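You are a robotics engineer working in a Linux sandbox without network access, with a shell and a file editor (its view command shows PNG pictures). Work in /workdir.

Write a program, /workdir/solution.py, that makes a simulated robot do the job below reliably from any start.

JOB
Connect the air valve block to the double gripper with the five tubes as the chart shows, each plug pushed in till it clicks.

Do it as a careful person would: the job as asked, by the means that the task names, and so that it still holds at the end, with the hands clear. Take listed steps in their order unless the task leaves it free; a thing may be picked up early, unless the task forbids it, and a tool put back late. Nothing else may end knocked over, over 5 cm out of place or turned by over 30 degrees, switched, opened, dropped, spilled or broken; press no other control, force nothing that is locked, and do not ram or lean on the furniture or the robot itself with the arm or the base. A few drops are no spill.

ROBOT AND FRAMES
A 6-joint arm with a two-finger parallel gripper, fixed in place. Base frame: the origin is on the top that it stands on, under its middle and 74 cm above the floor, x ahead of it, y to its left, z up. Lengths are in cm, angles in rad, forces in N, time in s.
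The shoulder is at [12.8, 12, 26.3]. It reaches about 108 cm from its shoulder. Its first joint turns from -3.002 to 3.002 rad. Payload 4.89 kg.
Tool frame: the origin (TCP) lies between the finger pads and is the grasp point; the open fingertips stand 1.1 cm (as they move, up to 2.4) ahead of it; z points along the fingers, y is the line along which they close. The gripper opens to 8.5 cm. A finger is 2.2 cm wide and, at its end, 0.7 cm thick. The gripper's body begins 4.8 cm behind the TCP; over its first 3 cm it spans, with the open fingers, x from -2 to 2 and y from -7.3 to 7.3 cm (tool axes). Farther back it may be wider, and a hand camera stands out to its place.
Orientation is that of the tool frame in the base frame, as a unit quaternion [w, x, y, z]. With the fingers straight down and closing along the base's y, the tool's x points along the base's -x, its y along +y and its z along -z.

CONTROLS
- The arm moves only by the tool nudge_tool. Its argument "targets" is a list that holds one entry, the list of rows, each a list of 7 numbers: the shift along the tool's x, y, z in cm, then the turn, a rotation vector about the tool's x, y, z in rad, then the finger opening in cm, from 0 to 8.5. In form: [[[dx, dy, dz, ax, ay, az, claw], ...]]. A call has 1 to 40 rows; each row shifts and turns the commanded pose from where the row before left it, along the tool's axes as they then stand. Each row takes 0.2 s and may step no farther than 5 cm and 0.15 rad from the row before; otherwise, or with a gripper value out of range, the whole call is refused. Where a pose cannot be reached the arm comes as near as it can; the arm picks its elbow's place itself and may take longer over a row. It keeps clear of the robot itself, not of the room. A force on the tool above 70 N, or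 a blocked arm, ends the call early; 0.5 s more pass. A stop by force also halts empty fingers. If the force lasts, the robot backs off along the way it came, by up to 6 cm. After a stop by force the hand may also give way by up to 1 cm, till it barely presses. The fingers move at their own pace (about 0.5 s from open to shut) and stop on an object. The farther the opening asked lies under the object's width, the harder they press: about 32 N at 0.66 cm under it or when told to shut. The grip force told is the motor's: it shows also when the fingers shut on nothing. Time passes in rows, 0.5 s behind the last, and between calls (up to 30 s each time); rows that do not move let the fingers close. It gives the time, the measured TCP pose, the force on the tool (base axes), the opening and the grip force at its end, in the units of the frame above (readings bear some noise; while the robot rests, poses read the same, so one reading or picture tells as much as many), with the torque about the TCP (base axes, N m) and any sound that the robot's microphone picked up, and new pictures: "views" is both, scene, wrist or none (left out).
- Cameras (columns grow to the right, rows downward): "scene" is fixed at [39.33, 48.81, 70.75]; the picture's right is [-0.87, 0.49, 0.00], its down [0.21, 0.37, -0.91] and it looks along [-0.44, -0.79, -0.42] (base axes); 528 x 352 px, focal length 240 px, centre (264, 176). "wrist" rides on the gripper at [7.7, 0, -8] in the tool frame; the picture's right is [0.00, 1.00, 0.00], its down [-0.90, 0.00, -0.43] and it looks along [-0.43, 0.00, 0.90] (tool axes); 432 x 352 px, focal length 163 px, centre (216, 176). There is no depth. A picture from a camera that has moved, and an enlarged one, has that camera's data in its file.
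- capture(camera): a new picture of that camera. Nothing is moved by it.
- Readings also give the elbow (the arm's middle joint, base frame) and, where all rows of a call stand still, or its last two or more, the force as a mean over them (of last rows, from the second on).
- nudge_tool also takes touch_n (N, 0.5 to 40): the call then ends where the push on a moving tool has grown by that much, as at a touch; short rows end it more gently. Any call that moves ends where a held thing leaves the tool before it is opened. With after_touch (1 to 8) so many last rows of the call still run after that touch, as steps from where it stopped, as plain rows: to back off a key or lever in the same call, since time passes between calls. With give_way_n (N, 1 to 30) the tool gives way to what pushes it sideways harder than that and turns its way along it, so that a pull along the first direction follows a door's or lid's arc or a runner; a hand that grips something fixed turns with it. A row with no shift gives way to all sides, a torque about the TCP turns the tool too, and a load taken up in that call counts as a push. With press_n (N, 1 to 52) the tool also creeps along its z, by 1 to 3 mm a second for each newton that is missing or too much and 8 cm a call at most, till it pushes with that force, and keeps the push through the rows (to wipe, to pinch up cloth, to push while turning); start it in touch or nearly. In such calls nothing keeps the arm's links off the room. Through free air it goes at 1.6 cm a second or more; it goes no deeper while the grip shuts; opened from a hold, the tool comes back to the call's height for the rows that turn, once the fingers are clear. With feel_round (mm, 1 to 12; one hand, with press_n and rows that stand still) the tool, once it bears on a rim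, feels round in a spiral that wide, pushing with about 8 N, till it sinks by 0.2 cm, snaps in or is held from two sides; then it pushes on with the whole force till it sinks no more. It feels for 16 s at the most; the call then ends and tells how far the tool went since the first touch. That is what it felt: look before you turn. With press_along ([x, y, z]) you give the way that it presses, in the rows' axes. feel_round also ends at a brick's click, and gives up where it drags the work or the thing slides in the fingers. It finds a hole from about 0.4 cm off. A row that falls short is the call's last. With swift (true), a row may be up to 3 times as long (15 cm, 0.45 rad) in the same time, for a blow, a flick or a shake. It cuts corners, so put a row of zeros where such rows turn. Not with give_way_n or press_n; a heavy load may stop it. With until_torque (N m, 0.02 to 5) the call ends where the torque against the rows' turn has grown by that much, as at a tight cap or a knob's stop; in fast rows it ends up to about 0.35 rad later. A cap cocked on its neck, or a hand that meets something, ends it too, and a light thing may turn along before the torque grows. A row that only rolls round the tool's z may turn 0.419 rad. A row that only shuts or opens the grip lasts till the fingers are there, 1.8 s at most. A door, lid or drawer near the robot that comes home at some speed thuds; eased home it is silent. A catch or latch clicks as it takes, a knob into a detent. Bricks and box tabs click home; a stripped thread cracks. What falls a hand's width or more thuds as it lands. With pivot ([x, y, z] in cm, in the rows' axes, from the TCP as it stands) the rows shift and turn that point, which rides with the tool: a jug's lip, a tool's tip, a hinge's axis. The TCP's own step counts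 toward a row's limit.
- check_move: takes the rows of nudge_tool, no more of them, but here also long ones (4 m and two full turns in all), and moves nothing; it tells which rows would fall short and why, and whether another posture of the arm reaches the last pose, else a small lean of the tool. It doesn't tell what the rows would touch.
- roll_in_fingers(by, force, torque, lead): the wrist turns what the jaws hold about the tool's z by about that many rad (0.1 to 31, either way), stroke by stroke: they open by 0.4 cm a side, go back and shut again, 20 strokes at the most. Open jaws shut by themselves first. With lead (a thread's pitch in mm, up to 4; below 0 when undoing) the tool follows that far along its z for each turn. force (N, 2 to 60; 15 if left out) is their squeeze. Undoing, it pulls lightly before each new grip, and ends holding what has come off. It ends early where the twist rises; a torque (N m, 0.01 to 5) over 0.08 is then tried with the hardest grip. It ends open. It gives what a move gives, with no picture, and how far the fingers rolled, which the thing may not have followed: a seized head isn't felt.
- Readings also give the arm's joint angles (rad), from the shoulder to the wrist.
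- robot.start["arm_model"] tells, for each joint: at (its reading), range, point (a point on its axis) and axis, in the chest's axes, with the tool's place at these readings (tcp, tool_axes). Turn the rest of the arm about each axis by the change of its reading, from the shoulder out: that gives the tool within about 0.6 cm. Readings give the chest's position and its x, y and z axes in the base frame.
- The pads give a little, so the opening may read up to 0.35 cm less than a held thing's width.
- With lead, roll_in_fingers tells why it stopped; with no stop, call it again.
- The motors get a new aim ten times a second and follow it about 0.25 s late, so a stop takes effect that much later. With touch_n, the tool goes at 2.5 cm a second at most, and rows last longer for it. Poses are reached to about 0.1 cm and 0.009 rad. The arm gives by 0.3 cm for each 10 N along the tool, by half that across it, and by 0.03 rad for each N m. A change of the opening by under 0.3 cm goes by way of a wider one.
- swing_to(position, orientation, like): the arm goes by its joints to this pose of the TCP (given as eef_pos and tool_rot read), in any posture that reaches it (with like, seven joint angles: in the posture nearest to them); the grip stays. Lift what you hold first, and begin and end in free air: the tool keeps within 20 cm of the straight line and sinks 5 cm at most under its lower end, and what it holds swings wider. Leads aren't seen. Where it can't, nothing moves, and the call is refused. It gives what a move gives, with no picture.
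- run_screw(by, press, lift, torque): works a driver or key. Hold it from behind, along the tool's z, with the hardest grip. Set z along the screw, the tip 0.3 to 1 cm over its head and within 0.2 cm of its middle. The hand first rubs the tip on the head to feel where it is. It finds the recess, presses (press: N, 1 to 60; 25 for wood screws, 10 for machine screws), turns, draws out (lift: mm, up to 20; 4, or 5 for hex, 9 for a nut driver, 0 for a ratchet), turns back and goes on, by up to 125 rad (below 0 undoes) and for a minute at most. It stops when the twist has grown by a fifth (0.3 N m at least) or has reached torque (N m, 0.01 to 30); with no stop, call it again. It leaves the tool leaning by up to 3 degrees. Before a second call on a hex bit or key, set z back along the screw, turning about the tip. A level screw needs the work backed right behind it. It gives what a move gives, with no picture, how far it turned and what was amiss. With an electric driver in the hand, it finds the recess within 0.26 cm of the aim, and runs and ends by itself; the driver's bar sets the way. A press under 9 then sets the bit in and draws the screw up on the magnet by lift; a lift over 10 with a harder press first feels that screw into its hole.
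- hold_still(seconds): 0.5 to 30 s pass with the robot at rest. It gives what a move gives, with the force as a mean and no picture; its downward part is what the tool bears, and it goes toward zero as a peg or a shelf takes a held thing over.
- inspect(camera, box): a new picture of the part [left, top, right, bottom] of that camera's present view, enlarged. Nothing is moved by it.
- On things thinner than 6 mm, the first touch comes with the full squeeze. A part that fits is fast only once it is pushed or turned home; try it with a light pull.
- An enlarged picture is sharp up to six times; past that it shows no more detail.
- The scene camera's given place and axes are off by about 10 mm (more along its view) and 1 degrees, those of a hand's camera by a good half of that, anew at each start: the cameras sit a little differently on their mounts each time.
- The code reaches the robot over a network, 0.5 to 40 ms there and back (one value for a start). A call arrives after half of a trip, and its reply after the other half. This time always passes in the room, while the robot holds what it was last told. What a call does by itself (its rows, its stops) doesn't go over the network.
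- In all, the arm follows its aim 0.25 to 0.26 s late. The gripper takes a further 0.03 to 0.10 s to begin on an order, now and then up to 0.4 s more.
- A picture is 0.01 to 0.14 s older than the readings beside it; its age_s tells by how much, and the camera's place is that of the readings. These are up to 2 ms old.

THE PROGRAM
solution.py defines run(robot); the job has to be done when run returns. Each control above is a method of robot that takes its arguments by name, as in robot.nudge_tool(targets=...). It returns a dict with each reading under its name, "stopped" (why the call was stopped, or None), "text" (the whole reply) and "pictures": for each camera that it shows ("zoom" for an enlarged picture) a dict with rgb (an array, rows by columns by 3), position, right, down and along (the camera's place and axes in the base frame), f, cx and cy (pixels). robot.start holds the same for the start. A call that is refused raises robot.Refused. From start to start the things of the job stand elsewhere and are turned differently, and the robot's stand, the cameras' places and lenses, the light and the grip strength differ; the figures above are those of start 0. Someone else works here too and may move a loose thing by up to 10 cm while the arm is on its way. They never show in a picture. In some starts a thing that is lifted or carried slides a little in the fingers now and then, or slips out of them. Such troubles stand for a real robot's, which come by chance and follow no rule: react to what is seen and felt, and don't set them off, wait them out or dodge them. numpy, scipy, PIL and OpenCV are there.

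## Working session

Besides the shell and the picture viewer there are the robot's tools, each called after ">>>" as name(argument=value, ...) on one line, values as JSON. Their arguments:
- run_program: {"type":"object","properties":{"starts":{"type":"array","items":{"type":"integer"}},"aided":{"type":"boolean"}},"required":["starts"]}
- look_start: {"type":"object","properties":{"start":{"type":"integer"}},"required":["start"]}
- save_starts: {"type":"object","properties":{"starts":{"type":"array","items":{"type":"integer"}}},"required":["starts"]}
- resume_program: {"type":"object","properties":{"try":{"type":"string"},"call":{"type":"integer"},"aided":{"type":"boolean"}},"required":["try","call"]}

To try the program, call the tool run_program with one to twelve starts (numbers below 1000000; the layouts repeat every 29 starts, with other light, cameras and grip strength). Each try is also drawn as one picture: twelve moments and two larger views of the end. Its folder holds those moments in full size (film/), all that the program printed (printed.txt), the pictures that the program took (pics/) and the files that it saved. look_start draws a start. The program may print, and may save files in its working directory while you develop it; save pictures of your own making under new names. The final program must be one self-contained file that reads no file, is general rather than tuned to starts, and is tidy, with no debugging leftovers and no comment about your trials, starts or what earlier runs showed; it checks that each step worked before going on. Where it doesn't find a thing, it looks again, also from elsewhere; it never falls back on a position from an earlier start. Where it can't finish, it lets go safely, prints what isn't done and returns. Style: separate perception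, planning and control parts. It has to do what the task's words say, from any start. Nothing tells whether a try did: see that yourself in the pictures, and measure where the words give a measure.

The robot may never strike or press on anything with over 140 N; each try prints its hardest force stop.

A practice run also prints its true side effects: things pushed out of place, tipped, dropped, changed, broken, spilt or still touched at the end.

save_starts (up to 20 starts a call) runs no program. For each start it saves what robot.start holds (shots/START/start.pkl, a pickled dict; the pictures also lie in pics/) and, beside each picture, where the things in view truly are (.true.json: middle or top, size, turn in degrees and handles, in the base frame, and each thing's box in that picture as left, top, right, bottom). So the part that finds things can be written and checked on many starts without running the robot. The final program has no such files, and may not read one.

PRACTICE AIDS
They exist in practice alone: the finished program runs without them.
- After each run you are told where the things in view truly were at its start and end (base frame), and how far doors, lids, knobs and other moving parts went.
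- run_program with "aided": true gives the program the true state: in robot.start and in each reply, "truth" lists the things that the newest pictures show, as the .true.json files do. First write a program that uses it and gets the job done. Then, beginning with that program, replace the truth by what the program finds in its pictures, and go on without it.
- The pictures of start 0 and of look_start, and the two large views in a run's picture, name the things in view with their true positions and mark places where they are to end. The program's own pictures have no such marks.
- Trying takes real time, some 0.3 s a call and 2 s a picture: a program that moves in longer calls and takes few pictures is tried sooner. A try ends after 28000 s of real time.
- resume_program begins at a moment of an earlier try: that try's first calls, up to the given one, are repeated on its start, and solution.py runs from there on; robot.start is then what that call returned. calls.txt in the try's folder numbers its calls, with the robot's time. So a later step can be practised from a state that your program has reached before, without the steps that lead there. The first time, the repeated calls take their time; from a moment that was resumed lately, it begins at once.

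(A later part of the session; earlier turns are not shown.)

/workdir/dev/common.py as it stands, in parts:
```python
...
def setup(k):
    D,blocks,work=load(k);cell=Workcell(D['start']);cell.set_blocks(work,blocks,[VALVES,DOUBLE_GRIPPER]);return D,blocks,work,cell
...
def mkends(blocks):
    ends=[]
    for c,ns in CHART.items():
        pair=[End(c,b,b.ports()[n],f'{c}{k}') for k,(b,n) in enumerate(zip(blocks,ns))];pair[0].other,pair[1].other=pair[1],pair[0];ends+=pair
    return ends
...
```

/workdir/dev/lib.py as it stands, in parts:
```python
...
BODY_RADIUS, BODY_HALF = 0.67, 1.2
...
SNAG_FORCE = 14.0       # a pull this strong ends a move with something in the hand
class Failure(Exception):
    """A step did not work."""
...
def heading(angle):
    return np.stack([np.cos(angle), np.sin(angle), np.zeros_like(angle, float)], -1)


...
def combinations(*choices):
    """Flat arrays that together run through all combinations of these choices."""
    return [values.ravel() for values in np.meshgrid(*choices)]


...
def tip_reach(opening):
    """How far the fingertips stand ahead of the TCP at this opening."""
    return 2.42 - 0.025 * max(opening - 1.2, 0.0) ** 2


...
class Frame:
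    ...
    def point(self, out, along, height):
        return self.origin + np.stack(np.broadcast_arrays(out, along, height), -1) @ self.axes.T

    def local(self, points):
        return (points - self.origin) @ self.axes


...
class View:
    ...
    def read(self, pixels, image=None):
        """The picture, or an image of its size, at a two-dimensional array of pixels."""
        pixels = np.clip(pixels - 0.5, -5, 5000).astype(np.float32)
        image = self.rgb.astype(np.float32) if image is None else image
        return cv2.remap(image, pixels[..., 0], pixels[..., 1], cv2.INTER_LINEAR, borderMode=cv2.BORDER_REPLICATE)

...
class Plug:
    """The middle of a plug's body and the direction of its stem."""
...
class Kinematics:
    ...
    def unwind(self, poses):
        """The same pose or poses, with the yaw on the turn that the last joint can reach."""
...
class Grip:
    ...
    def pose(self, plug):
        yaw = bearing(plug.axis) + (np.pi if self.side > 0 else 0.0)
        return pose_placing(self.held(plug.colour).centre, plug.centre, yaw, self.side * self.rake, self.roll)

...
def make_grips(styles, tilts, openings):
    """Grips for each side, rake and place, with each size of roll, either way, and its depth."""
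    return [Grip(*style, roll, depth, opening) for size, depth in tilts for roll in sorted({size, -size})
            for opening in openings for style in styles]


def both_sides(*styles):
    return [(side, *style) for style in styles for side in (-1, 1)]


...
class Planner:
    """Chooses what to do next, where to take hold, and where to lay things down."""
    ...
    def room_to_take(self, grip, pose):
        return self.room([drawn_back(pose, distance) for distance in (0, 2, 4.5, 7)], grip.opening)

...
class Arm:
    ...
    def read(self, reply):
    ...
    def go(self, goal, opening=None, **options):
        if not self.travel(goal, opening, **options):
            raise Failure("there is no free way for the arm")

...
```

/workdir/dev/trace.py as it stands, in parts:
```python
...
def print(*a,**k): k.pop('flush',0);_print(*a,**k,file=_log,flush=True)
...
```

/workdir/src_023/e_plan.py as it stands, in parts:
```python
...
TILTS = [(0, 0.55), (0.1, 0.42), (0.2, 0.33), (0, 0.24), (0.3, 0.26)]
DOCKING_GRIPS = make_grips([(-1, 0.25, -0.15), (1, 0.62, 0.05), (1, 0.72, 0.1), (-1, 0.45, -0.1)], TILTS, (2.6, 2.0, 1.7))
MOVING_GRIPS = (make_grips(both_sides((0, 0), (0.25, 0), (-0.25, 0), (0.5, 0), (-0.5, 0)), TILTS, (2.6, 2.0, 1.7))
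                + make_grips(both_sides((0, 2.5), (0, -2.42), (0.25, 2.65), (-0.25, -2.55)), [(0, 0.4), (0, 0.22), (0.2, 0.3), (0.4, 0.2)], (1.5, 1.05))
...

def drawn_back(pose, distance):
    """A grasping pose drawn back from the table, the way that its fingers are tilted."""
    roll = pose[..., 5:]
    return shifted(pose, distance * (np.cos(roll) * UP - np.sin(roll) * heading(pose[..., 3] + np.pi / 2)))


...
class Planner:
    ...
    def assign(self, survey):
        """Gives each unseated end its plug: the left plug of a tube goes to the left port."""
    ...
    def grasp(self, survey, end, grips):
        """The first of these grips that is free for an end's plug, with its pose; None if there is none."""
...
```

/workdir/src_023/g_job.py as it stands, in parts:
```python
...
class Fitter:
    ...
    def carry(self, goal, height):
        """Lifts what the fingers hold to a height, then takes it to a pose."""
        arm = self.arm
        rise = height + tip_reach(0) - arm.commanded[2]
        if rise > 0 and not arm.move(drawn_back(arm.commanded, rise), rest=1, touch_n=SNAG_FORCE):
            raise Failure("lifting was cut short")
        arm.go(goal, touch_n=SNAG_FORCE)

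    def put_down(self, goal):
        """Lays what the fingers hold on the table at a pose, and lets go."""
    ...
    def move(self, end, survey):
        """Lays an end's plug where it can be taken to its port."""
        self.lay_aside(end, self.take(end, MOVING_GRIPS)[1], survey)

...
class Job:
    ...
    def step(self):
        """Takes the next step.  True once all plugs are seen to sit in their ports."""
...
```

```bash
cd /workdir/dev; cat > t35.py <<'E'
from common import *
from multiprocessing import Pool
T5=[(0,.55),(.1,.42),(.2,.33),(.3,.26)]
sets={
 'body<=.3':make_grips(both_sides((0,0),(.25,0),(-.25,0),(.5,0),(-.5,0)),T5,(2.0,)),
 'stem/collar':make_grips(both_sides((0, 2.5), (0, -2.42), (0.25, 2.65), (-0.25, -2.55)), [(0, 0.4), (0.2, 0.3), (0.4, 0.2)], (1.5,)),
 'body.4':make_grips(both_sides((0, 0), (0.2, -0.3), (-0.2, 0.3)), [(0.4, 0.16)], (2.0,)),
 'r.38':make_grips(both_sides((.38,0),(-.38,0)),T5,(2.0,)),
 'r.38,.4':make_grips(both_sides((.35,-.3),(-.35,.3)),[(.4,.16)],(2.0,)),
 'collar+':make_grips(both_sides((.3,-2.55),(.45,-2.6)),[(0,.4),(.2,.3),(.4,.2)],(1.5,)),
 'r.65':make_grips(both_sides((.65,0),(-.65,0)),T5,(2.0,)),
 'body.5':make_grips(both_sides((0, 0), (0.2, -0.3), (-0.2, 0.3)), [(0.5, 0.07)], (2.0,)),
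}
def one(k):
    D,blocks,work,cell=setup(k);P=Planner(cell,work,mkends(blocks))
    o,a,t=combinations(np.arange(1,9,1.5),np.arange(20,48,1.5),(1.3,1.57,1.85,2.1))
    ok=~((a<30)&(o<2))
    o,a,t=o[ok],a[ok],t[ok]
    plugs=Plug('red',work.point(o,a,BODY_RADIUS),heading(work.angle+t));R={}
    for n,gs in sets.items():
        R[n]=np.any([P.room_to_take(g,cell.kinematics.unwind(g.pose(plugs)))>.15 for g in gs],0)
    return R,o,a,t,work.local(cell.kinematics.base)
if __name__=='__main__':
    res=Pool(4).map(one,range(20))
    R={n:np.array([r[0][n] for r in res]) for n in sets}
    base=R['body<=.3']|R['stem/collar']|R['body.4']
    print('uncovered base',(~base).mean(),(~base).sum(1))
    for n in sets: print(n,'alone %.3f'%(~R[n]).mean(),'with base %.3f'%(~(base|R[n])).mean())
    al=base|R['r.38']|R['r.38,.4']|R['collar+']|R['r.65'];print('all but .5',(~al).mean(),'all',(~(al|R['body.5'])).mean(),(~al).sum(1))
    print(np.array([r[4][:2] for r in res]).T)
    o,a,t=res[0][1:4];u=(~al).mean(0)
    for oo in np.unique(o): print(oo,[int(100*u[(o==oo)&(a==aa)].mean()) if ((o==oo)&(a==aa)).any() else -1 for aa in np.unique(a)])
E
nproc; time python3 t35.py
```

```text
2
uncovered base 0.010981308411214953 [ 2  3  3  2  2  3  2  3  2  2  2  3  4 51  0  2  2  2  3  1]
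body<=.3 alone 0.027 with base 0.011
stem/collar alone 0.036 with base 0.011
body.4 alone 0.051 with base 0.011
r.38 alone 0.048 with base 0.008
r.38,.4 alone 0.023 with base 0.004
collar+ alone 0.040 with base 0.002
r.65 alone 0.082 with base 0.010
body.5 alone 0.013 with base 0.003
all but .5 0.0014018691588785046 all 0.0008177570093457944 [ 0  0  0  0  0  0  0  0  0  0  0  0  0 12  0  0  0  0  0  0]
[[-23.59 -18.53 -18.58 -18.54 -23.49 -18.58 -23.5  -18.56 -23.51 -23.57 -23.5  -18.42 -18.58 -15.2  -23.56 -23.6  -23.59 -23.55 -18.61 -23.62]
 [ 44.01  48.99  49.02  38.97  44.04  43.98  49.02  49.01  44.03  43.98  49.    49.    38.97  39.82  33.98  43.95  44.03  43.99  48.97  39.  ]]
1.0 [-1, -1, -1, -1, -1, -1, -1, 0, 0, 0, 1, 2, 2, 1, 2, 2, 1, 1, 0]
2.5 [0, 0, 0, 0, 0, 0, 0, 0, 0, 0, 0, 0, 0, 0, 0, 0, 0, 0, 0]
4.0 [0, 0, 0, 0, 0, 0, 0, 0, 0, 0, 0, 0, 0, 0, 0, 0, 0, 0, 0]
5.5 [0, 0, 0, 0, 0, 0, 0, 0, 0, 0, 0, 0, 0, 0, 0, 0, 0, 0, 0]
7.0 [0, 0, 0, 0, 0, 0, 0, 0, 0, 0, 0, 0, 0, 0, 0, 0, 0, 0, 0]
8.5 [0, 0, 0, 0, 0, 0, 0, 0, 0, 0, 0, 0, 0, 0, 0, 0, 0, 0, 0]
real	3m30.268s
user	6m5.892s
sys	0m48.132s
```

```bash
cd /workdir; python3 - <<'E'
p='src/e_plan.py';s=open(p).read()
old=s[s.index('MOVING_GRIPS = ('):s.index('def drawn_back')]
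new='''BODY_STYLES = both_sides(*[(rake, 0) for rake in (0, 0.25, -0.25, 0.38, 0.5, -0.5)])
NECK_STYLES = both_sides((0, 2.5), (0, -2.42), (0.25, 2.65), (-0.25, -2.55))    # by the stem or the collar
MOVING_GRIPS = (make_grips(BODY_STYLES, TILTS, (2.6, 2.0, 1.7))
                + make_grips(NECK_STYLES, [(0, 0.4), (0, 0.22), (0.2, 0.3), (0.4, 0.2)], (1.5, 1.05))
                + make_grips(both_sides((0, 0), (0.2, -0.3), (-0.2, 0.3), (0.35, -0.1)), [(0.4, 0.16)], (2.0, 1.7)))


'''
s=s.replace(old,new);open(p,'w').write(s)
p='src/g_job.py';s=open(p).read()
old=s[s.index('        rise = height + tip_reach(0)'):s.index('        arm.go(goal, touch_n=SNAG_FORCE)\n\n    def put_down')]
new='''        arm.move(drawn_back(arm.commanded, 0.4), rest=1)
        rise = height + tip_reach(0) - arm.commanded[2]
        if rise > 0 and not arm.move(drawn_back(arm.commanded, rise), rest=1, touch_n=SNAG_FORCE):
            raise Failure("lifting was cut short")
        if arm.width < 0.1:
            raise Failure("the fingers have lost their hold")
'''
s=s.replace(old,new);open(p,'w').write(s)
E
sh dev/mk.sh; cd dev; cat > t36.py <<'E'
from common import *
D,V,S,P=step('023_start71',13);P.assign(S);e=[e for e in P.ends if not e.seated][0];w=P.work
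print(P.grasp(S,e,MOVING_GRIPS))
o,a,t=combinations(np.arange(1,6,1.5),np.arange(29,48,1.5),(1.3,1.57,1.85,2.1))
plugs=Plug('red',w.point(o,a,BODY_RADIUS),heading(w.angle+t))
ok=np.any([P.room_to_take(g,P.cell.kinematics.unwind(g.pose(plugs)))>.15 for g in MOVING_GRIPS if g.opening in(2.0,1.5)],0)
for oo in np.unique(o): print(oo,[int(4-ok[(o==oo)&(a==aa)].sum()) for aa in np.unique(a)])
E
time python3 t36.py; sed -n '/== step 1 /,/== step 2 /p' ../runs/023_start65/trace.txt | cut -c1-200;  python3 brief.py 023_start73 023_start65
```

```text
(Grip(side=1, rake=0.38, place=0, roll=-0.3, depth=0.26, opening=2.6), array([24.5 ,  6.3 ,  2.96, -0.26,  0.38, -0.3 ]))
1.0 [2, 0, 0, 1, 1, 2, 3, 3, 4, 4, 3, 3, 1]
2.5 [0, 0, 0, 0, 0, 1, 1, 2, 1, 1, 1, 0, 0]
4.0 [0, 0, 0, 0, 0, 0, 0, 0, 0, 0, 0, 0, 0]
5.5 [0, 0, 0, 0, 0, 0, 0, 0, 0, 0, 0, 0, 0]
== step 1 [32 82s] green1 @[ 7.23 27.89] 1.75 move | unseen []
   grasp green1 @[ 7.21 27.92] 1.81 G(1 -0.50 -0.3 0.26 2.6) [ 7.61 29.21  2.95 -1.33 -0.5  -0.3 ]
     [39] stopped in row 6: the force on the tool changed by as much as was asked; the commanded pos
[43 105s] close_on  -> None w 1.38 F [1.3  0.95 7.42]
[43 105s] laying_pose  -> [15.   29.66  3.06 -1.57 -0.5   0.  ] 
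     [44] stopped in row 1: the force on the tool changed by as much as was asked; the commanded pos
Trying again: lifting was cut short.
== step 2 [54 126s] blue1 @[19.23 21.6 ] 1.57 connect | unseen []
##### 023_start73
1 [32] red0 @[ 16.45 -23.97] -1.57 connect
2 [68] black1 @[ 3.16 23.87] 1.57 move G(1 -0.50 -0.2 0.33 1.7) { [74] row 5: touch} !met something.
3 [83] black1 @[ 3.26 24.02] 1.57 move G(-1 -0.50 0.2 0.33 1.7) { [88] row 5: touch} !met something.
4 [97] green1 @[10.95 22.03] 1.40 move G(-1 0.50 -0.1 0.42 2.0) to[10, 26] { [110] row 16: touch}
5 [119] black1 @[ 3.16 24.02] 1.57 move G(1 -0.50 -0.3 0.26 2.6) { [127] row 6: touch} to[7, 28]
6 [143] green1 @[ 9.61 26.99] 1.57 connect G(1 0.62 0.1 0.42 2.6)
7 [181] black1 @[ 6.24 27.09] 1.57 move to[6, 30]
8 [207] blue1 @[19.53 28.18] 1.57 connect
9 [244] blue0 @[ 19.33 -32.45] -1.57 connect
10 [284] yellow0 @[ 8.82 -28.88] -1.40 connect G(-1 0.25 0.0 0.55 1.7)
11 [324] black0 @[ 1.78 -30.41] -1.75 connect G(-1 0.25 -0.1 0.42 2.6)
12 [366] green0 @[ 10.7 -31.06] -1.57 connect
13 [402] red1 @[15.95 34.28] 1.57 connect G(1 0.72 0.0 0.55 2.0)
14 [437] yellow1 @[14.07 36.26] 1.57 connect G(1 0.62 -0.2 0.33 2.6)
15 [478] black1 @[ 8.72 28.18] 1.40 connect to[10, 37] { [493] row 16: touch}
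16 [502] black1 @[ 8.72 35.67] 1.57 connect G(1 0.62 0.2 0.33 2.6) check  
##### 023_start65
1 [32] green1 @[ 7.23 27.89] 1.75 move G(1 -0.50 -0.3 0.26 2.6) { [39] row 6: touch} to[15, 30] { [44] row 1: touch} !lifting was cut short.
2 [54] blue1 @[19.23 21.6 ] 1.57 connect
3 [83] yellow0 @[ 3.27 -22.48] -1.75 connect G(-1 0.25 -0.3 0.26 2.6) { [90] row 6: touch}
4 [117] red0 @[ 15.16 -15.94] -1.40 connect G(-1 0.25 0.0 0.55 2.0)
5 [149] black1 @[ 6.24 25.12] 1.57 connect G(1 0.62 -0.1 0.42 1.7)
6 [181] green1 @[ 7.23 27.69] 1.92 connect
7 [219] green0 @[ 13.57 -29.91] -1.57 connect
8 [257] black0 @[ 10.6 -34.47] -1.40 connect
9 [294] blue0 @[ 15.75 -37.99] -1.57 connect
10 [332] yellow1 @[11.98 38.55] 1.40 connect G(1 0.62 -0.3 0.26 1.7)
11 [371] red1 @[10.2 35.08] 1.57 connect G(1 0.62 -0.2 0.33 2.6) check  
real	0m13.807s
user	0m13.767s
sys	0m0.247s
```

```bash
cd /workdir; sh dev/mk.sh dev/trace.py; python3 -m pyflakes dev/lib.py 2>&1 | head; cat src/b1_view.py src/b2_survey.py src/b3_read.py
```

```text
python3.13: No module named pyflakes
# ----------------------------------------------------------------------------- perception

class View:
    """A picture with its camera.  'mount' corrects the stated place and turn of the camera."""

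    def __init__(self, picture, mount=None, on_hand=True):
        self.picture, self.on_hand = picture, on_hand
        self.rgb = picture["rgb"]
        self.focal, self.centre = picture["f"], np.array([picture["cx"], picture["cy"]])
        self.size = np.array(self.rgb.shape[1::-1])
        self.eye = np.array(picture["position"], float)
        self.axes = np.column_stack([picture["right"], picture["down"], picture["along"]])
        if mount is not None:
            self.eye = self.eye + self.axes @ mount[:3]
            self.axes = self.axes @ Rotation.from_rotvec(mount[3:]).as_matrix()

    def pixel(self, points):
        local = (points - self.eye) @ self.axes
        return local[..., :2] / np.maximum(local[..., 2:], 1e-3) * self.focal + self.centre

    def sees(self, points, margin=1.0):
        pixel = self.pixel(points)
        return ((pixel > margin) & (pixel < self.size - margin)).all(-1)

    def ray(self, pixel):
        flat = (np.asarray(pixel, float) - self.centre) / self.focal
        return np.concatenate([flat, np.ones_like(flat[..., :1])], -1) @ self.axes.T

    def on_level(self, pixel, height):
        """Where the pixels' rays meet a level plane; very far away for rays that miss it."""
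        ray = self.ray(pixel)
        return self.eye + ray * ((height - self.eye[2]) / np.minimum(ray[..., 2:], -1e-3))

    def read(self, pixels, image=None):
        """The picture, or an image of its size, at a two-dimensional array of pixels."""
        pixels = np.clip(pixels - 0.5, -5, 5000).astype(np.float32)
        image = self.rgb.astype(np.float32) if image is None else image
        return cv2.remap(image, pixels[..., 0], pixels[..., 1], cv2.INTER_LINEAR, borderMode=cv2.BORDER_REPLICATE)

    def sample(self, points, image=None):
        return self.read(self.pixel(points), image)

    def unhidden(self, boxes):
        """An image that is 1 where neither the fingers nor one of these boxes are in the way."""
        image = np.ones(self.rgb.shape[:2], np.float32)
        if self.on_hand:
            image[max(0, int(self.centre[1] + 0.08 * self.focal)):] = 0
        for frame, low, high in boxes:
            corners = frame.point(*np.array(list(itertools.product(*zip(low, high)))).T)
            cv2.fillConvexPoly(image, cv2.convexHull(np.clip(self.pixel(corners), -9000, 9000).astype(np.int32)), 0)
        return image


def log_colour(rgb):
    return np.log(np.maximum(rgb, 0).astype(np.float32) + 8)


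def tints(logs):
    return np.stack([logs[..., 0] - logs[..., 1], logs[..., 1] - logs[..., 2], logs.mean(-1)], -1)


def blueness(logs):
    return logs[..., 2] - logs[..., 0]


def peaks(score, threshold, spacing):
    """Rows and columns of the local maxima above a threshold, best first."""
    found = np.argwhere((score > threshold) & (score == ndimage.maximum_filter(score, spacing)))
    return found[np.argsort(-score[tuple(found.T)])]


def ring_score(rgb, scale, stretch=1.0, shear=0.0):
    """How much each place of a straightened picture looks like a port: a blue ring round a dark hole."""
    logs = log_colour(rgb)
    blue, bright = blueness(logs), logs.mean(2)
    half = int(1.6 * scale * max(stretch, 1 + abs(shear)))
    rows, columns = np.mgrid[-half:half + 1, -half:half + 1] / scale
    rows = rows / stretch
    columns = columns + shear * rows
    radius, quarter = np.hypot(rows, columns), np.round(np.arctan2(rows, columns) / (np.pi / 2)) % 4

    def band(image, inner, outer, part=True):
        kernel = ((radius >= inner) & (radius < outer) & part).astype(np.float32)
        return cv2.filter2D(image, -1, kernel / kernel.sum())

    ring = np.min([band(blue, 0.8, 1.05, quarter == side) for side in range(4)], axis=0)
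    ring -= np.maximum(band(blue, 1.25, 1.55), band(blue, 0.35, 0.6))
    hole = np.min([band(bright, 0.42, 0.68, quarter % 2 == side) for side in range(2)], axis=0) - band(bright, 0, 0.26)
    return np.minimum(ring / 0.1, hole / 0.2)


def find_rings(view, frame):
    """Places of port rings in a view from the front, near a guessed frame."""
    scale = 8
    out, along = np.meshgrid(np.arange(-18, 18, 1 / scale), np.arange(-48, 48, 1 / scale), indexing="ij")
    grid = frame.point(out, along, PORT_HEIGHT)
    rgb = view.sample(grid)
    score = np.max([ring_score(rgb, scale, stretch, shear)
                    for stretch in (0.7, 1.0, 1.4) for shear in (-0.4, 0.0, 0.4)], axis=0)
    score[~view.sees(grid, 6)] = 0
    found = tuple(peaks(score, 0.6, 15)[:20].T)
    return grid[found]


def rows_of_ports(view, frame):
    """Rows of five evenly spaced rings in a view from the front, each from left to right."""
    rings, rows = find_rings(view, frame), []
    for first, last in itertools.permutations(rings, 2):
        row = first + np.outer(np.linspace(0, 1, 5), last - first)
        spaced = abs(np.linalg.norm(last - first) / (4 * PORT_PITCH) - 1) < 0.18
        if spaced and np.cross(last - first, UP) @ (view.eye - first) > 0:
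            apart = np.linalg.norm(row[:, None] - rings, axis=2)
            if apart.min(1).max() < 0.5 and all(np.linalg.norm(row[2] - other[2]) > BLOCK_HALF for other in rows):
                rows.append(rings[apart.argmin(1)])
    return rows


def block_at(row):
    return Block(row.mean(0) * [1, 1, 0], bearing(np.cross(row[-1] - row[0], UP)))


def find_hole(view, block, port, search):
    """The pixel of a port's dark hole, looked for within 'search' of its expected place; None if unseen."""
    scale = 24
    span = np.arange(-(search + 1.6) * scale, (search + 1.6) * scale + 1) / scale
    grid = port + span[None, :, None] * block.along + span[:, None, None] * UP
    if not view.sees(port, 12):
        return None
    rgb = view.sample(grid)
    bright = log_colour(rgb).mean(2)
    score = ring_score(rgb, scale) * (np.hypot(*np.meshgrid(span, span)) < search)
    row, column = np.unravel_index(score.argmax(), score.shape)
    if score[row, column] < 1.0:
        return None
    middle = np.array([row, column], float)
    index = np.indices(score.shape).transpose(1, 2, 0)
    for _ in range(3):
        distance = np.linalg.norm(index - middle, axis=2) / scale
        dark, light = np.median(bright[distance < 0.2]), np.median(bright[(distance > 0.45) & (distance < 0.65)])
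        weight = np.clip((light - bright) / max(light - dark, 0.05) * 2 - 0.5, 0, 1) * (distance < 0.55)
        middle = np.tensordot(weight, index, 2) / max(weight.sum(), 1e-6)
    height, side = span[0] + middle / scale
    return view.pixel(port + side * block.along + height * UP)


def shows_plug(view, block, port):
    """Whether, in a view from the front and above, a plug's body stands out from the block's face below a port."""
    out, aside = np.meshgrid(np.linspace(0.9, 1.9, 5), np.linspace(-0.3, 0.3, 3))
    patch = out[..., None] * block.out + aside[..., None] * block.along
    gaps = np.concatenate([place + patch for place in (block.ports()[1:] + block.ports()[:-1]) / 2])
    body, face = (np.median(tints(log_colour(view.sample(points))), axis=(0, 1)) for points in (port + patch, gaps))
    return np.linalg.norm(body - face) > 0.4


def adjust(pictures, blocks):
    """Fits the camera's mount and the blocks' places to the holes in all pictures.

    Returns the blocks, the mount, and for each picture how far (cm) its holes lie from the fit."""
    def unpack(x):
        return [Block(np.array([*x[7 + 3 * i:9 + 3 * i], 0.0]), x[9 + 3 * i], x[6]) for i in range(len(blocks))], x[:6]

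    def misfits(x):
        fitted, mount = unpack(x)
        ports = np.concatenate([block.ports() for block in fitted])
        for picture, holes in zip(pictures, sightings):
            view = View(picture, mount)
            yield np.ravel([(view.pixel(ports[n]) - pixel) * np.linalg.norm(ports[n] - view.eye) / view.focal
                            for n, pixel in holes.items() if pixel is not None])

    def cost(x, noise):
        return np.r_[np.concatenate(list(misfits(x))) / noise, x[:3] / 1.0, x[3:6] / 0.015, (x[6] - PORT_HEIGHT) / 0.05]

    def rough_sighting(view):
        return {5 * i + n: pixel for row in rows_of_ports(view, blocks[0]) for i, block in enumerate(blocks)
                if np.linalg.norm(row[2, :2] - block.origin[:2]) < 7 for n, pixel in enumerate(view.pixel(row))}

    def fine_sighting(view, fitted):
        return {5 * i + n: find_hole(view, block, port, 0.6) for i, block in enumerate(fitted)
                for n, port in enumerate(block.ports())}

    x = np.r_[np.zeros(6), PORT_HEIGHT, np.ravel([[*block.origin[:2], block.angle] for block in blocks])]
    sightings = [rough_sighting(View(picture)) for picture in pictures]
    for noise in (0.15, 0.03):
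        x = least_squares(cost, x, loss="soft_l1", f_scale=2, args=(noise,)).x
        fitted, mount = unpack(x)
        sightings = [fine_sighting(View(picture, mount), fitted) for picture in pictures]
    x = least_squares(cost, x, loss="soft_l1", f_scale=2, args=(0.012,)).x
    return *unpack(x), [np.abs(errors) for errors in misfits(x)]


# How each colour stands out from the table: log ratios red/green and green/blue, and log brightness.
CONTRASTS = {"red": (0.8, -0.12, -0.16), "green": (-1.2, 0.35, -0.44), "blue": (-1.35, -0.59, -0.3),
             "yellow": (0.12, 0.73, 0.1), "black": (-0.5, -0.2, -0.75)}


def colour_shares(contrast):
    """For each tube colour, how fully (0 to 1) a contrast against the table shows it."""
    weights = np.array([1.0, 1.4, 0.7], np.float32)
    patterns = np.array([CONTRASTS[colour] for colour in COLOURS], np.float32) * weights
    lengths = np.linalg.norm(patterns, axis=1)
    reach = (contrast * weights) @ (patterns.T / lengths)
    shares = np.clip((reach / lengths - 0.3) / 0.35, 0, 1) * (reach == reach.max(-1, keepdims=True))
    return {colour: shares[..., n] for n, colour in enumerate(COLOURS)}


@dataclass
class Plug:
    """The middle of a plug's body and the direction of its stem."""
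    colour: str
    centre: np.ndarray
    axis: np.ndarray

    @property
    def tip(self):
        return self.centre + STEM_TIP * self.axis

    @property
    def across(self):
        return unit(np.cross(UP, self.axis))

    def footprint(self):
        """Points that cover the plug, seen from above."""
        ahead, side = combinations(np.arange(COLLAR_END, STEM_TIP, 0.15), np.linspace(-1, 1, 7))
        aside = side * np.where(np.abs(ahead) < BODY_HALF, BODY_RADIUS, STEM_RADIUS)
        return self.centre + np.outer(ahead, self.axis) + np.outer(aside, self.across)

    def in_tool(self, pose):
        axes = tool_axes(pose)
        return Plug(self.colour, (self.centre - pose[:3]) @ axes, self.axis @ axes)

    def in_base(self, pose):
        axes = tool_axes(pose)
        return Plug(self.colour, pose[:3] + axes @ self.centre, axes @ self.axis)


class Survey:
    """A map of a part of the table, made from views from above: where each colour lies, and what is bare."""

    def __init__(self, views, frame, outs, alongs, hiding, scale=10, level=0.4, gain=1.0):
        self.views, self.frame, self.scale, self.corner = list(views), frame, scale, np.array([outs[0], alongs[0]])
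        self.grid = frame.point(*np.meshgrid(np.arange(*outs, 1 / scale), np.arange(*alongs, 1 / scale), indexing="ij"), level)
        shape = self.grid.shape[:2]
        contrast, warmth = np.zeros((*shape, 3), np.float32), np.zeros(shape)
        self.eyes, nearest = np.zeros((*shape, 3)), np.full(shape, np.inf)
        for view in self.views:
            shown = view.sees(self.grid) & (view.sample(self.grid, view.unhidden(hiding)) > 0.99)
            if shown.mean() < 0.02:
                continue
            rgb = view.sample(self.grid)
            rgb[~shown] = np.median(rgb[shown], axis=0)
            ground = tints(log_colour(cv2.medianBlur(rgb.astype(np.uint8), 6 * scale + 1)))
            distance = np.where(shown, np.linalg.norm(self.grid - view.eye, axis=2), np.inf)
            distance += 20 / (1 + ndimage.distance_transform_edt(shown) / scale) ** 2
            better = distance < nearest
            contrast[better] = (tints(log_colour(rgb)) - ground)[better]
            warmth[better] = ground[better][:, 1]
            self.eyes[better], nearest[better] = view.eye, distance[better]
        self.seen = np.isfinite(nearest)
        if not self.seen.any():
            raise Failure("the table is not in view")
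        table = self.seen & (warmth > np.percentile(warmth[self.seen], 95) - 0.15)
        self.inland = ndimage.distance_transform_edt(table) / scale
        self.contrast = gain * contrast
        self.shares = colour_shares(self.contrast)

    def cells(self, points):
        """Row and column for each point, kept within the map."""
        index = np.round((self.frame.local(points)[..., :2] - self.corner) * self.scale).astype(int)
        return tuple(np.moveaxis(np.clip(index, 0, np.array(self.seen.shape) - 1), -1, 0))

    def mean_in(self, image, places, angles, low, high, half_width):
        """Means of a map's image over rectangles that reach from 'low' to 'high' ahead of these cells."""
        ahead, aside = combinations(np.linspace(low, high, 7), np.linspace(-half_width, half_width, 5))
        cosine, sine = np.cos(angles)[:, None] * self.scale, np.sin(angles)[:, None] * self.scale
        rows, columns = places[:, :1] + ahead * cosine - aside * sine, places[:, 1:] + ahead * sine + aside * cosine
        return cv2.remap(image, columns.astype(np.float32), rows.astype(np.float32), cv2.INTER_LINEAR).mean(1)

    def plugs(self, colour):
        """The plugs of a colour that lie on the table, the most distinct first."""
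        share, found = self.shares[colour], []
        dark = np.clip(-self.contrast[..., 2] / 0.7, 0, 1)
        metal = np.clip(-self.contrast[..., 1] / 0.15, 0, 1) * np.clip(1.2 - dark, 0, 1)
        steps = np.linspace(-0.6, 0.6, 9) * self.scale
        trials = np.array(list(itertools.product(steps, steps, np.arange(0, 2 * np.pi, np.pi / 18))))
        for peak in peaks(cv2.GaussianBlur(share, None, 0.45 * self.scale), 0.5, 2 * self.scale + 1)[:12]:
            places, angles = peak + trials[:, :2], trials[:, 2]
            parts = [(1.6, share, -1.05, 1.05, 0.5), (-1.5, share, -1.1, 1.7, 1.0), (-0.3, share, 1.6, 2.4, 0.2),
                     (0.3, metal, 1.6, 2.4, 0.2), (0.2, dark, -1.65, -1.4, 0.25), (0.3, share, -3.6, -1.9, 0.25)]
            score = sum(weight * self.mean_in(image, places, angles, *box) for weight, image, *box in parts)
            best = score.argmax()
            place = self.frame.point(*(self.corner + places[best] / self.scale), self.grid[0, 0, 2])
            eye = self.eyes[tuple(peak)]
            centre = place + (eye - place) * (BODY_RADIUS - place[2]) / (eye[2] - place[2])
            found.append((score[best], Plug(colour, centre, heading(self.frame.angle + angles[best]))))
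        found.sort(key=lambda item: -item[0])
        return [plug for n, (score, plug) in enumerate(found)
                if score > 0.85 and all(np.linalg.norm(plug.centre - other.centre) > 1.3 for _, other in found[:n])]

    def places(self, colours, level=0.5):
        """The points of the map that show one of these colours.  Black must be darker than a shadow."""
        return self.grid[self.mask(colours, level)]

    def mask(self, colours, level):
        return np.any([self.shares[colour] > level + 0.35 * (colour == "black") for colour in colours], axis=0)

    def clearance(self, colours):
        """For each cell, how far it is from these colours."""
        return ndimage.distance_transform_edt(~self.mask(colours, 0.2)) / self.scale

    def tube(self, colour):
        """Points about 1 cm apart on the tube of a colour, and the tube's bearing at each."""
        share = cv2.GaussianBlur(self.shares[colour], None, 0.15 * self.scale)
        slope = np.gradient(share, axis=0) + 1j * np.gradient(share, axis=1)
        grain, strength = (ndimage.gaussian_filter(image, 0.8 * self.scale) for image in (slope ** 2, np.abs(slope) ** 2))
        crest = share > np.maximum(0.85 * ndimage.maximum_filter(share, self.scale // 2 * 2 + 1), 0.5 if colour == "black" else 0.25)
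        thin = cv2.GaussianBlur(share, None, 0.5 * self.scale) < 0.45
        cells = np.argwhere(crest & thin & (np.abs(grain) > 0.7 * strength))
        _, group, counts = np.unique(cells // self.scale, axis=0, return_inverse=True, return_counts=True)
        middles = np.column_stack([np.bincount(group.ravel(), index) / counts for index in cells.T])[counts >= self.scale]
        bearings = np.angle(grain[tuple(np.round(middles).astype(int).T)]) / 2 + np.pi / 2 + self.frame.angle
        return self.frame.point(*(self.corner + middles / self.scale).T, TUBE_RADIUS), bearings


def plug_outline(eye):
    """Points on a plug's visible outline and the outline's direction there.

    All is in the plug's own axes: the stem's direction, the side that faces the eye, and across."""
    points, tangents = [], []
    parts = (COLLAR_END, -BODY_HALF, COLLAR_RADIUS), (-BODY_HALF, BODY_HALF, BODY_RADIUS), (BODY_HALF, STEM_TIP, STEM_RADIUS)
    for low, high, radius in parts:
        towards = radius ** 2 / eye[1]
        for place, side in itertools.product(np.arange(low + 0.1, high - 0.08, 0.1), (-1, 1)):
            points.append((place, towards, side * np.sqrt(radius ** 2 - towards ** 2)))
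            tangents.append((1, 0, 0))
    for place, radius in (COLLAR_END, 0.33), (-BODY_HALF, 0.6), (BODY_HALF, 0.6), (STEM_TIP, 0.19):
        half = np.pi if place * (eye[0] - place) > 0 else 0.0
        for angle in half + np.arcsin(np.linspace(-0.9, 0.9, int(radius * 30))):
            points.append((place, radius * np.cos(angle), radius * np.sin(angle)))
            tangents.append((0, -np.sin(angle), np.cos(angle)))
    points, tangents = np.array(points), np.array(tangents)
    rays = points[:, None] + (eye - points[:, None]) * np.linspace(0, 3, 30)[:, None] / np.linalg.norm(eye)
    hidden = np.any([(rays[..., 0] > low + 0.03) & (rays[..., 0] < high - 0.03) & (np.hypot(rays[..., 1], rays[..., 2]) < radius - 0.05)
                     for low, high, radius in parts], axis=(0, 2))
    return points[~hidden], tangents[~hidden]


def plug_axes(centres, axes, eye):
    """For each plug the rows: the stem's direction, the side that faces the eye, and across."""
    across = np.cross(axes, eye - centres)
    across /= np.linalg.norm(across, axis=-1, keepdims=True)
    return np.stack([axes, np.cross(across, axes), across], -2)


def fit_plug(view, guess, shifts, turns):
    """Fits a plug's outline to the edges in a view.

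    The plug may lie off the guess by up to each of the 'shifts', and its axis by up to each of the 'turns'.
    Returns the plug and how well (0 to 1) its outline is borne out."""
    moves = np.array([*shifts, *turns])
    shifting = np.arange(len(moves)) < len(shifts)
    pixels_per_cm = view.focal / np.linalg.norm(guess.centre - view.eye)
    random, elite, best = np.random.default_rng(0), np.zeros((1, len(moves))), guess
    for blur, spread in (0.09, 1.0), (0.06, 0.3), (0.04, 0.15), (0.025, 0.07), (0.025, 0.03):
        gap = max(blur * pixels_per_cm, 1.0)
        image = cv2.GaussianBlur(np.sqrt(view.rgb.astype(np.float32)), None, 0.8 * gap)
        points, tangents = plug_outline(plug_axes(best.centre, best.axis, view.eye) @ (view.eye - best.centre))
        noise = random.uniform(-spread, spread, (3000 if spread == 1 else 1200, len(moves)))
        trials = np.concatenate([elite, np.clip(elite[random.integers(len(elite), size=len(noise))] + noise, -1, 1)])
        centres = guess.centre + (trials * shifting) @ moves
        axes = guess.axis + (trials * ~shifting) @ moves
        axes /= np.linalg.norm(axes, axis=1, keepdims=True)
        frames = plug_axes(centres, axes, view.eye)
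        pixels = view.pixel(centres[:, None] + points @ frames)
        run = view.pixel(centres[:, None] + (points + 0.02 * tangents) @ frames) - pixels
        normals = gap * run[..., ::-1] * (1, -1) / (np.linalg.norm(run, axis=2, keepdims=True) + 1e-9)
        step = np.linalg.norm(view.read(pixels + normals, image) - view.read(pixels - normals, image), axis=2)
        support = (step / (step + 1.5)).mean(1)
        order = np.argsort(0.02 * np.linalg.norm(trials, axis=1) - support)[:25]
        elite, best = trials[order], Plug(guess.colour, centres[order[0]], axes[order[0]])
    return best, support[order[0]]


def frame_from_tubes(survey, base):
    """A guess of where the blocks stand: the tubes lie side by side in front of them.  None if they are not seen."""
    tubes = [survey.tube(colour) for colour in ("red", "green", "yellow")]
    points, bearings = (np.concatenate(part) for part in zip(*tubes))
    colours = np.repeat(np.arange(3), [len(tube[0]) for tube in tubes])
    on_table = survey.inland[survey.cells(points)] > 1.5
    if on_table.sum() < 50:
        return None
    fellows = (np.linalg.norm(points[:, None] - points, axis=2) < 25) & on_table
    kept = fellows[fellows.sum(1).argmax()]
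    for _ in range(3):
        frame = Frame(points[kept].mean(0) * [1, 1, 0], np.angle(np.exp(2j * bearings[kept]).sum()) / 2 + np.pi / 2)
        out, along, _ = frame.local(points).T
        kept = on_table & (np.abs(out) < 16) & (np.abs(along) < 45) & (np.abs(np.cos(bearings - frame.angle)) < 0.7)
        if kept.sum() < 50:
            return None
    span = np.percentile(along[kept], (3, 97))
    if span[1] - span[0] < 35 or np.sum(np.bincount(colours[kept]) >= 15) < 2:
        return None
    centre = frame.point(0, span.mean(), 0)
    angle = bearing(frame.out * np.sign(frame.out @ (centre - base)))
    return Frame(centre - 11 * heading(angle), angle)


def lettering(views, block):
    """The share of ink towards the sides of a block's port labels: words have some there, digits have none."""
    shares = []
    aside, height = np.meshgrid(np.r_[-1.4:-0.7:15j, 0.7:1.4:15j], np.linspace(6.75, 7.45, 10))
    for view, port in itertools.product(views, block.ports()):
        points = port * [1, 1, 0] + aside[..., None] * block.along + height[..., None] * UP
        if view.sees(points).all():
            bright = log_colour(view.sample(points)).mean(2)
            shares.append(np.mean(bright < np.percentile(bright, 90) - 0.3))
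    return np.median(shares)


def read_chart(view, work):
    """The colours of the chart's lines from top to bottom, at their left and at their right ends; None if unclear."""
    scale = 12
    slope = np.arange(36, 0, -1 / scale)[:, None]
    grid = work.point(-15 - 0.35 * slope, np.arange(-60, 60, 1 / scale), 0.94 * slope)
    rgb = view.sample(grid)
    paper = cv2.medianBlur(cv2.dilate(rgb, np.ones((scale, scale))).astype(np.uint8), 4 * scale + 1)
    redder, yellower, brighter = np.moveaxis(tints(log_colour(rgb)) - tints(log_colour(paper)), -1, 0)
    shown = view.sees(grid) & (view.sample(grid, view.unhidden([])) > 0.99)
    masks = {"red": (redder > 0.55) & (yellower < 0.3), "green": (redder < -0.4) & (yellower > 0.12),
             "blue": (redder < -0.4) & (yellower < -0.2), "yellow": (redder > -0.1) & (yellower > 0.5)}
    masks = {colour: ndimage.binary_opening(mask & shown, iterations=2) for colour, mask in masks.items()}
    together = np.min([ndimage.uniform_filter(mask.astype(np.float32), 14 * scale) for mask in masks.values()], axis=0)
    if together.max() < 0.005:
        return None
    middle, ends = np.argwhere(together > 0.9 * together.max()).mean(0), []
    for mask in masks.values():
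        cells = np.argwhere(mask)
        cells = cells[(np.abs(cells - middle) < np.array([12, 9]) * scale).all(1)]
        left, right = np.percentile(cells[:, 1], (22, 78))
        ends.append([np.median(cells[cells[:, 1] <= left], axis=0), np.median(cells[cells[:, 1] >= right], axis=0)])
    stroke = ndimage.grey_opening(-brighter, (scale // 4, scale))
    columns = [order_with_black(dict(zip(masks, places)), stroke) for places in zip(*ends)]
    return None if None in columns else columns


def order_with_black(places, stroke):
    """Puts four coloured line ends in order, with black in the free row that shows a dark stroke; None if unclear."""
    order = sorted(places, key=lambda colour: places[colour][0])
    cells, darkness = np.array([places[colour] for colour in order]), np.zeros(5)
    for gap in range(5):
        rows = np.delete(np.arange(5), gap)
        step, first = np.polyfit(rows, cells, 1)
        if np.abs(first[0] + rows * step[0] - cells[:, 0]).max() < 0.15 * step[0]:
            spots = first + np.outer(gap + np.linspace(-0.3, 0.3, 13), step)
            darkness[gap] = ndimage.map_coordinates(stroke, spots.T, order=1).max()
    gap = darkness.argmax()
    return order[:gap] + ["black"] + order[gap:] if darkness[gap] > np.sort(darkness)[-2] + 0.4 else None
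```

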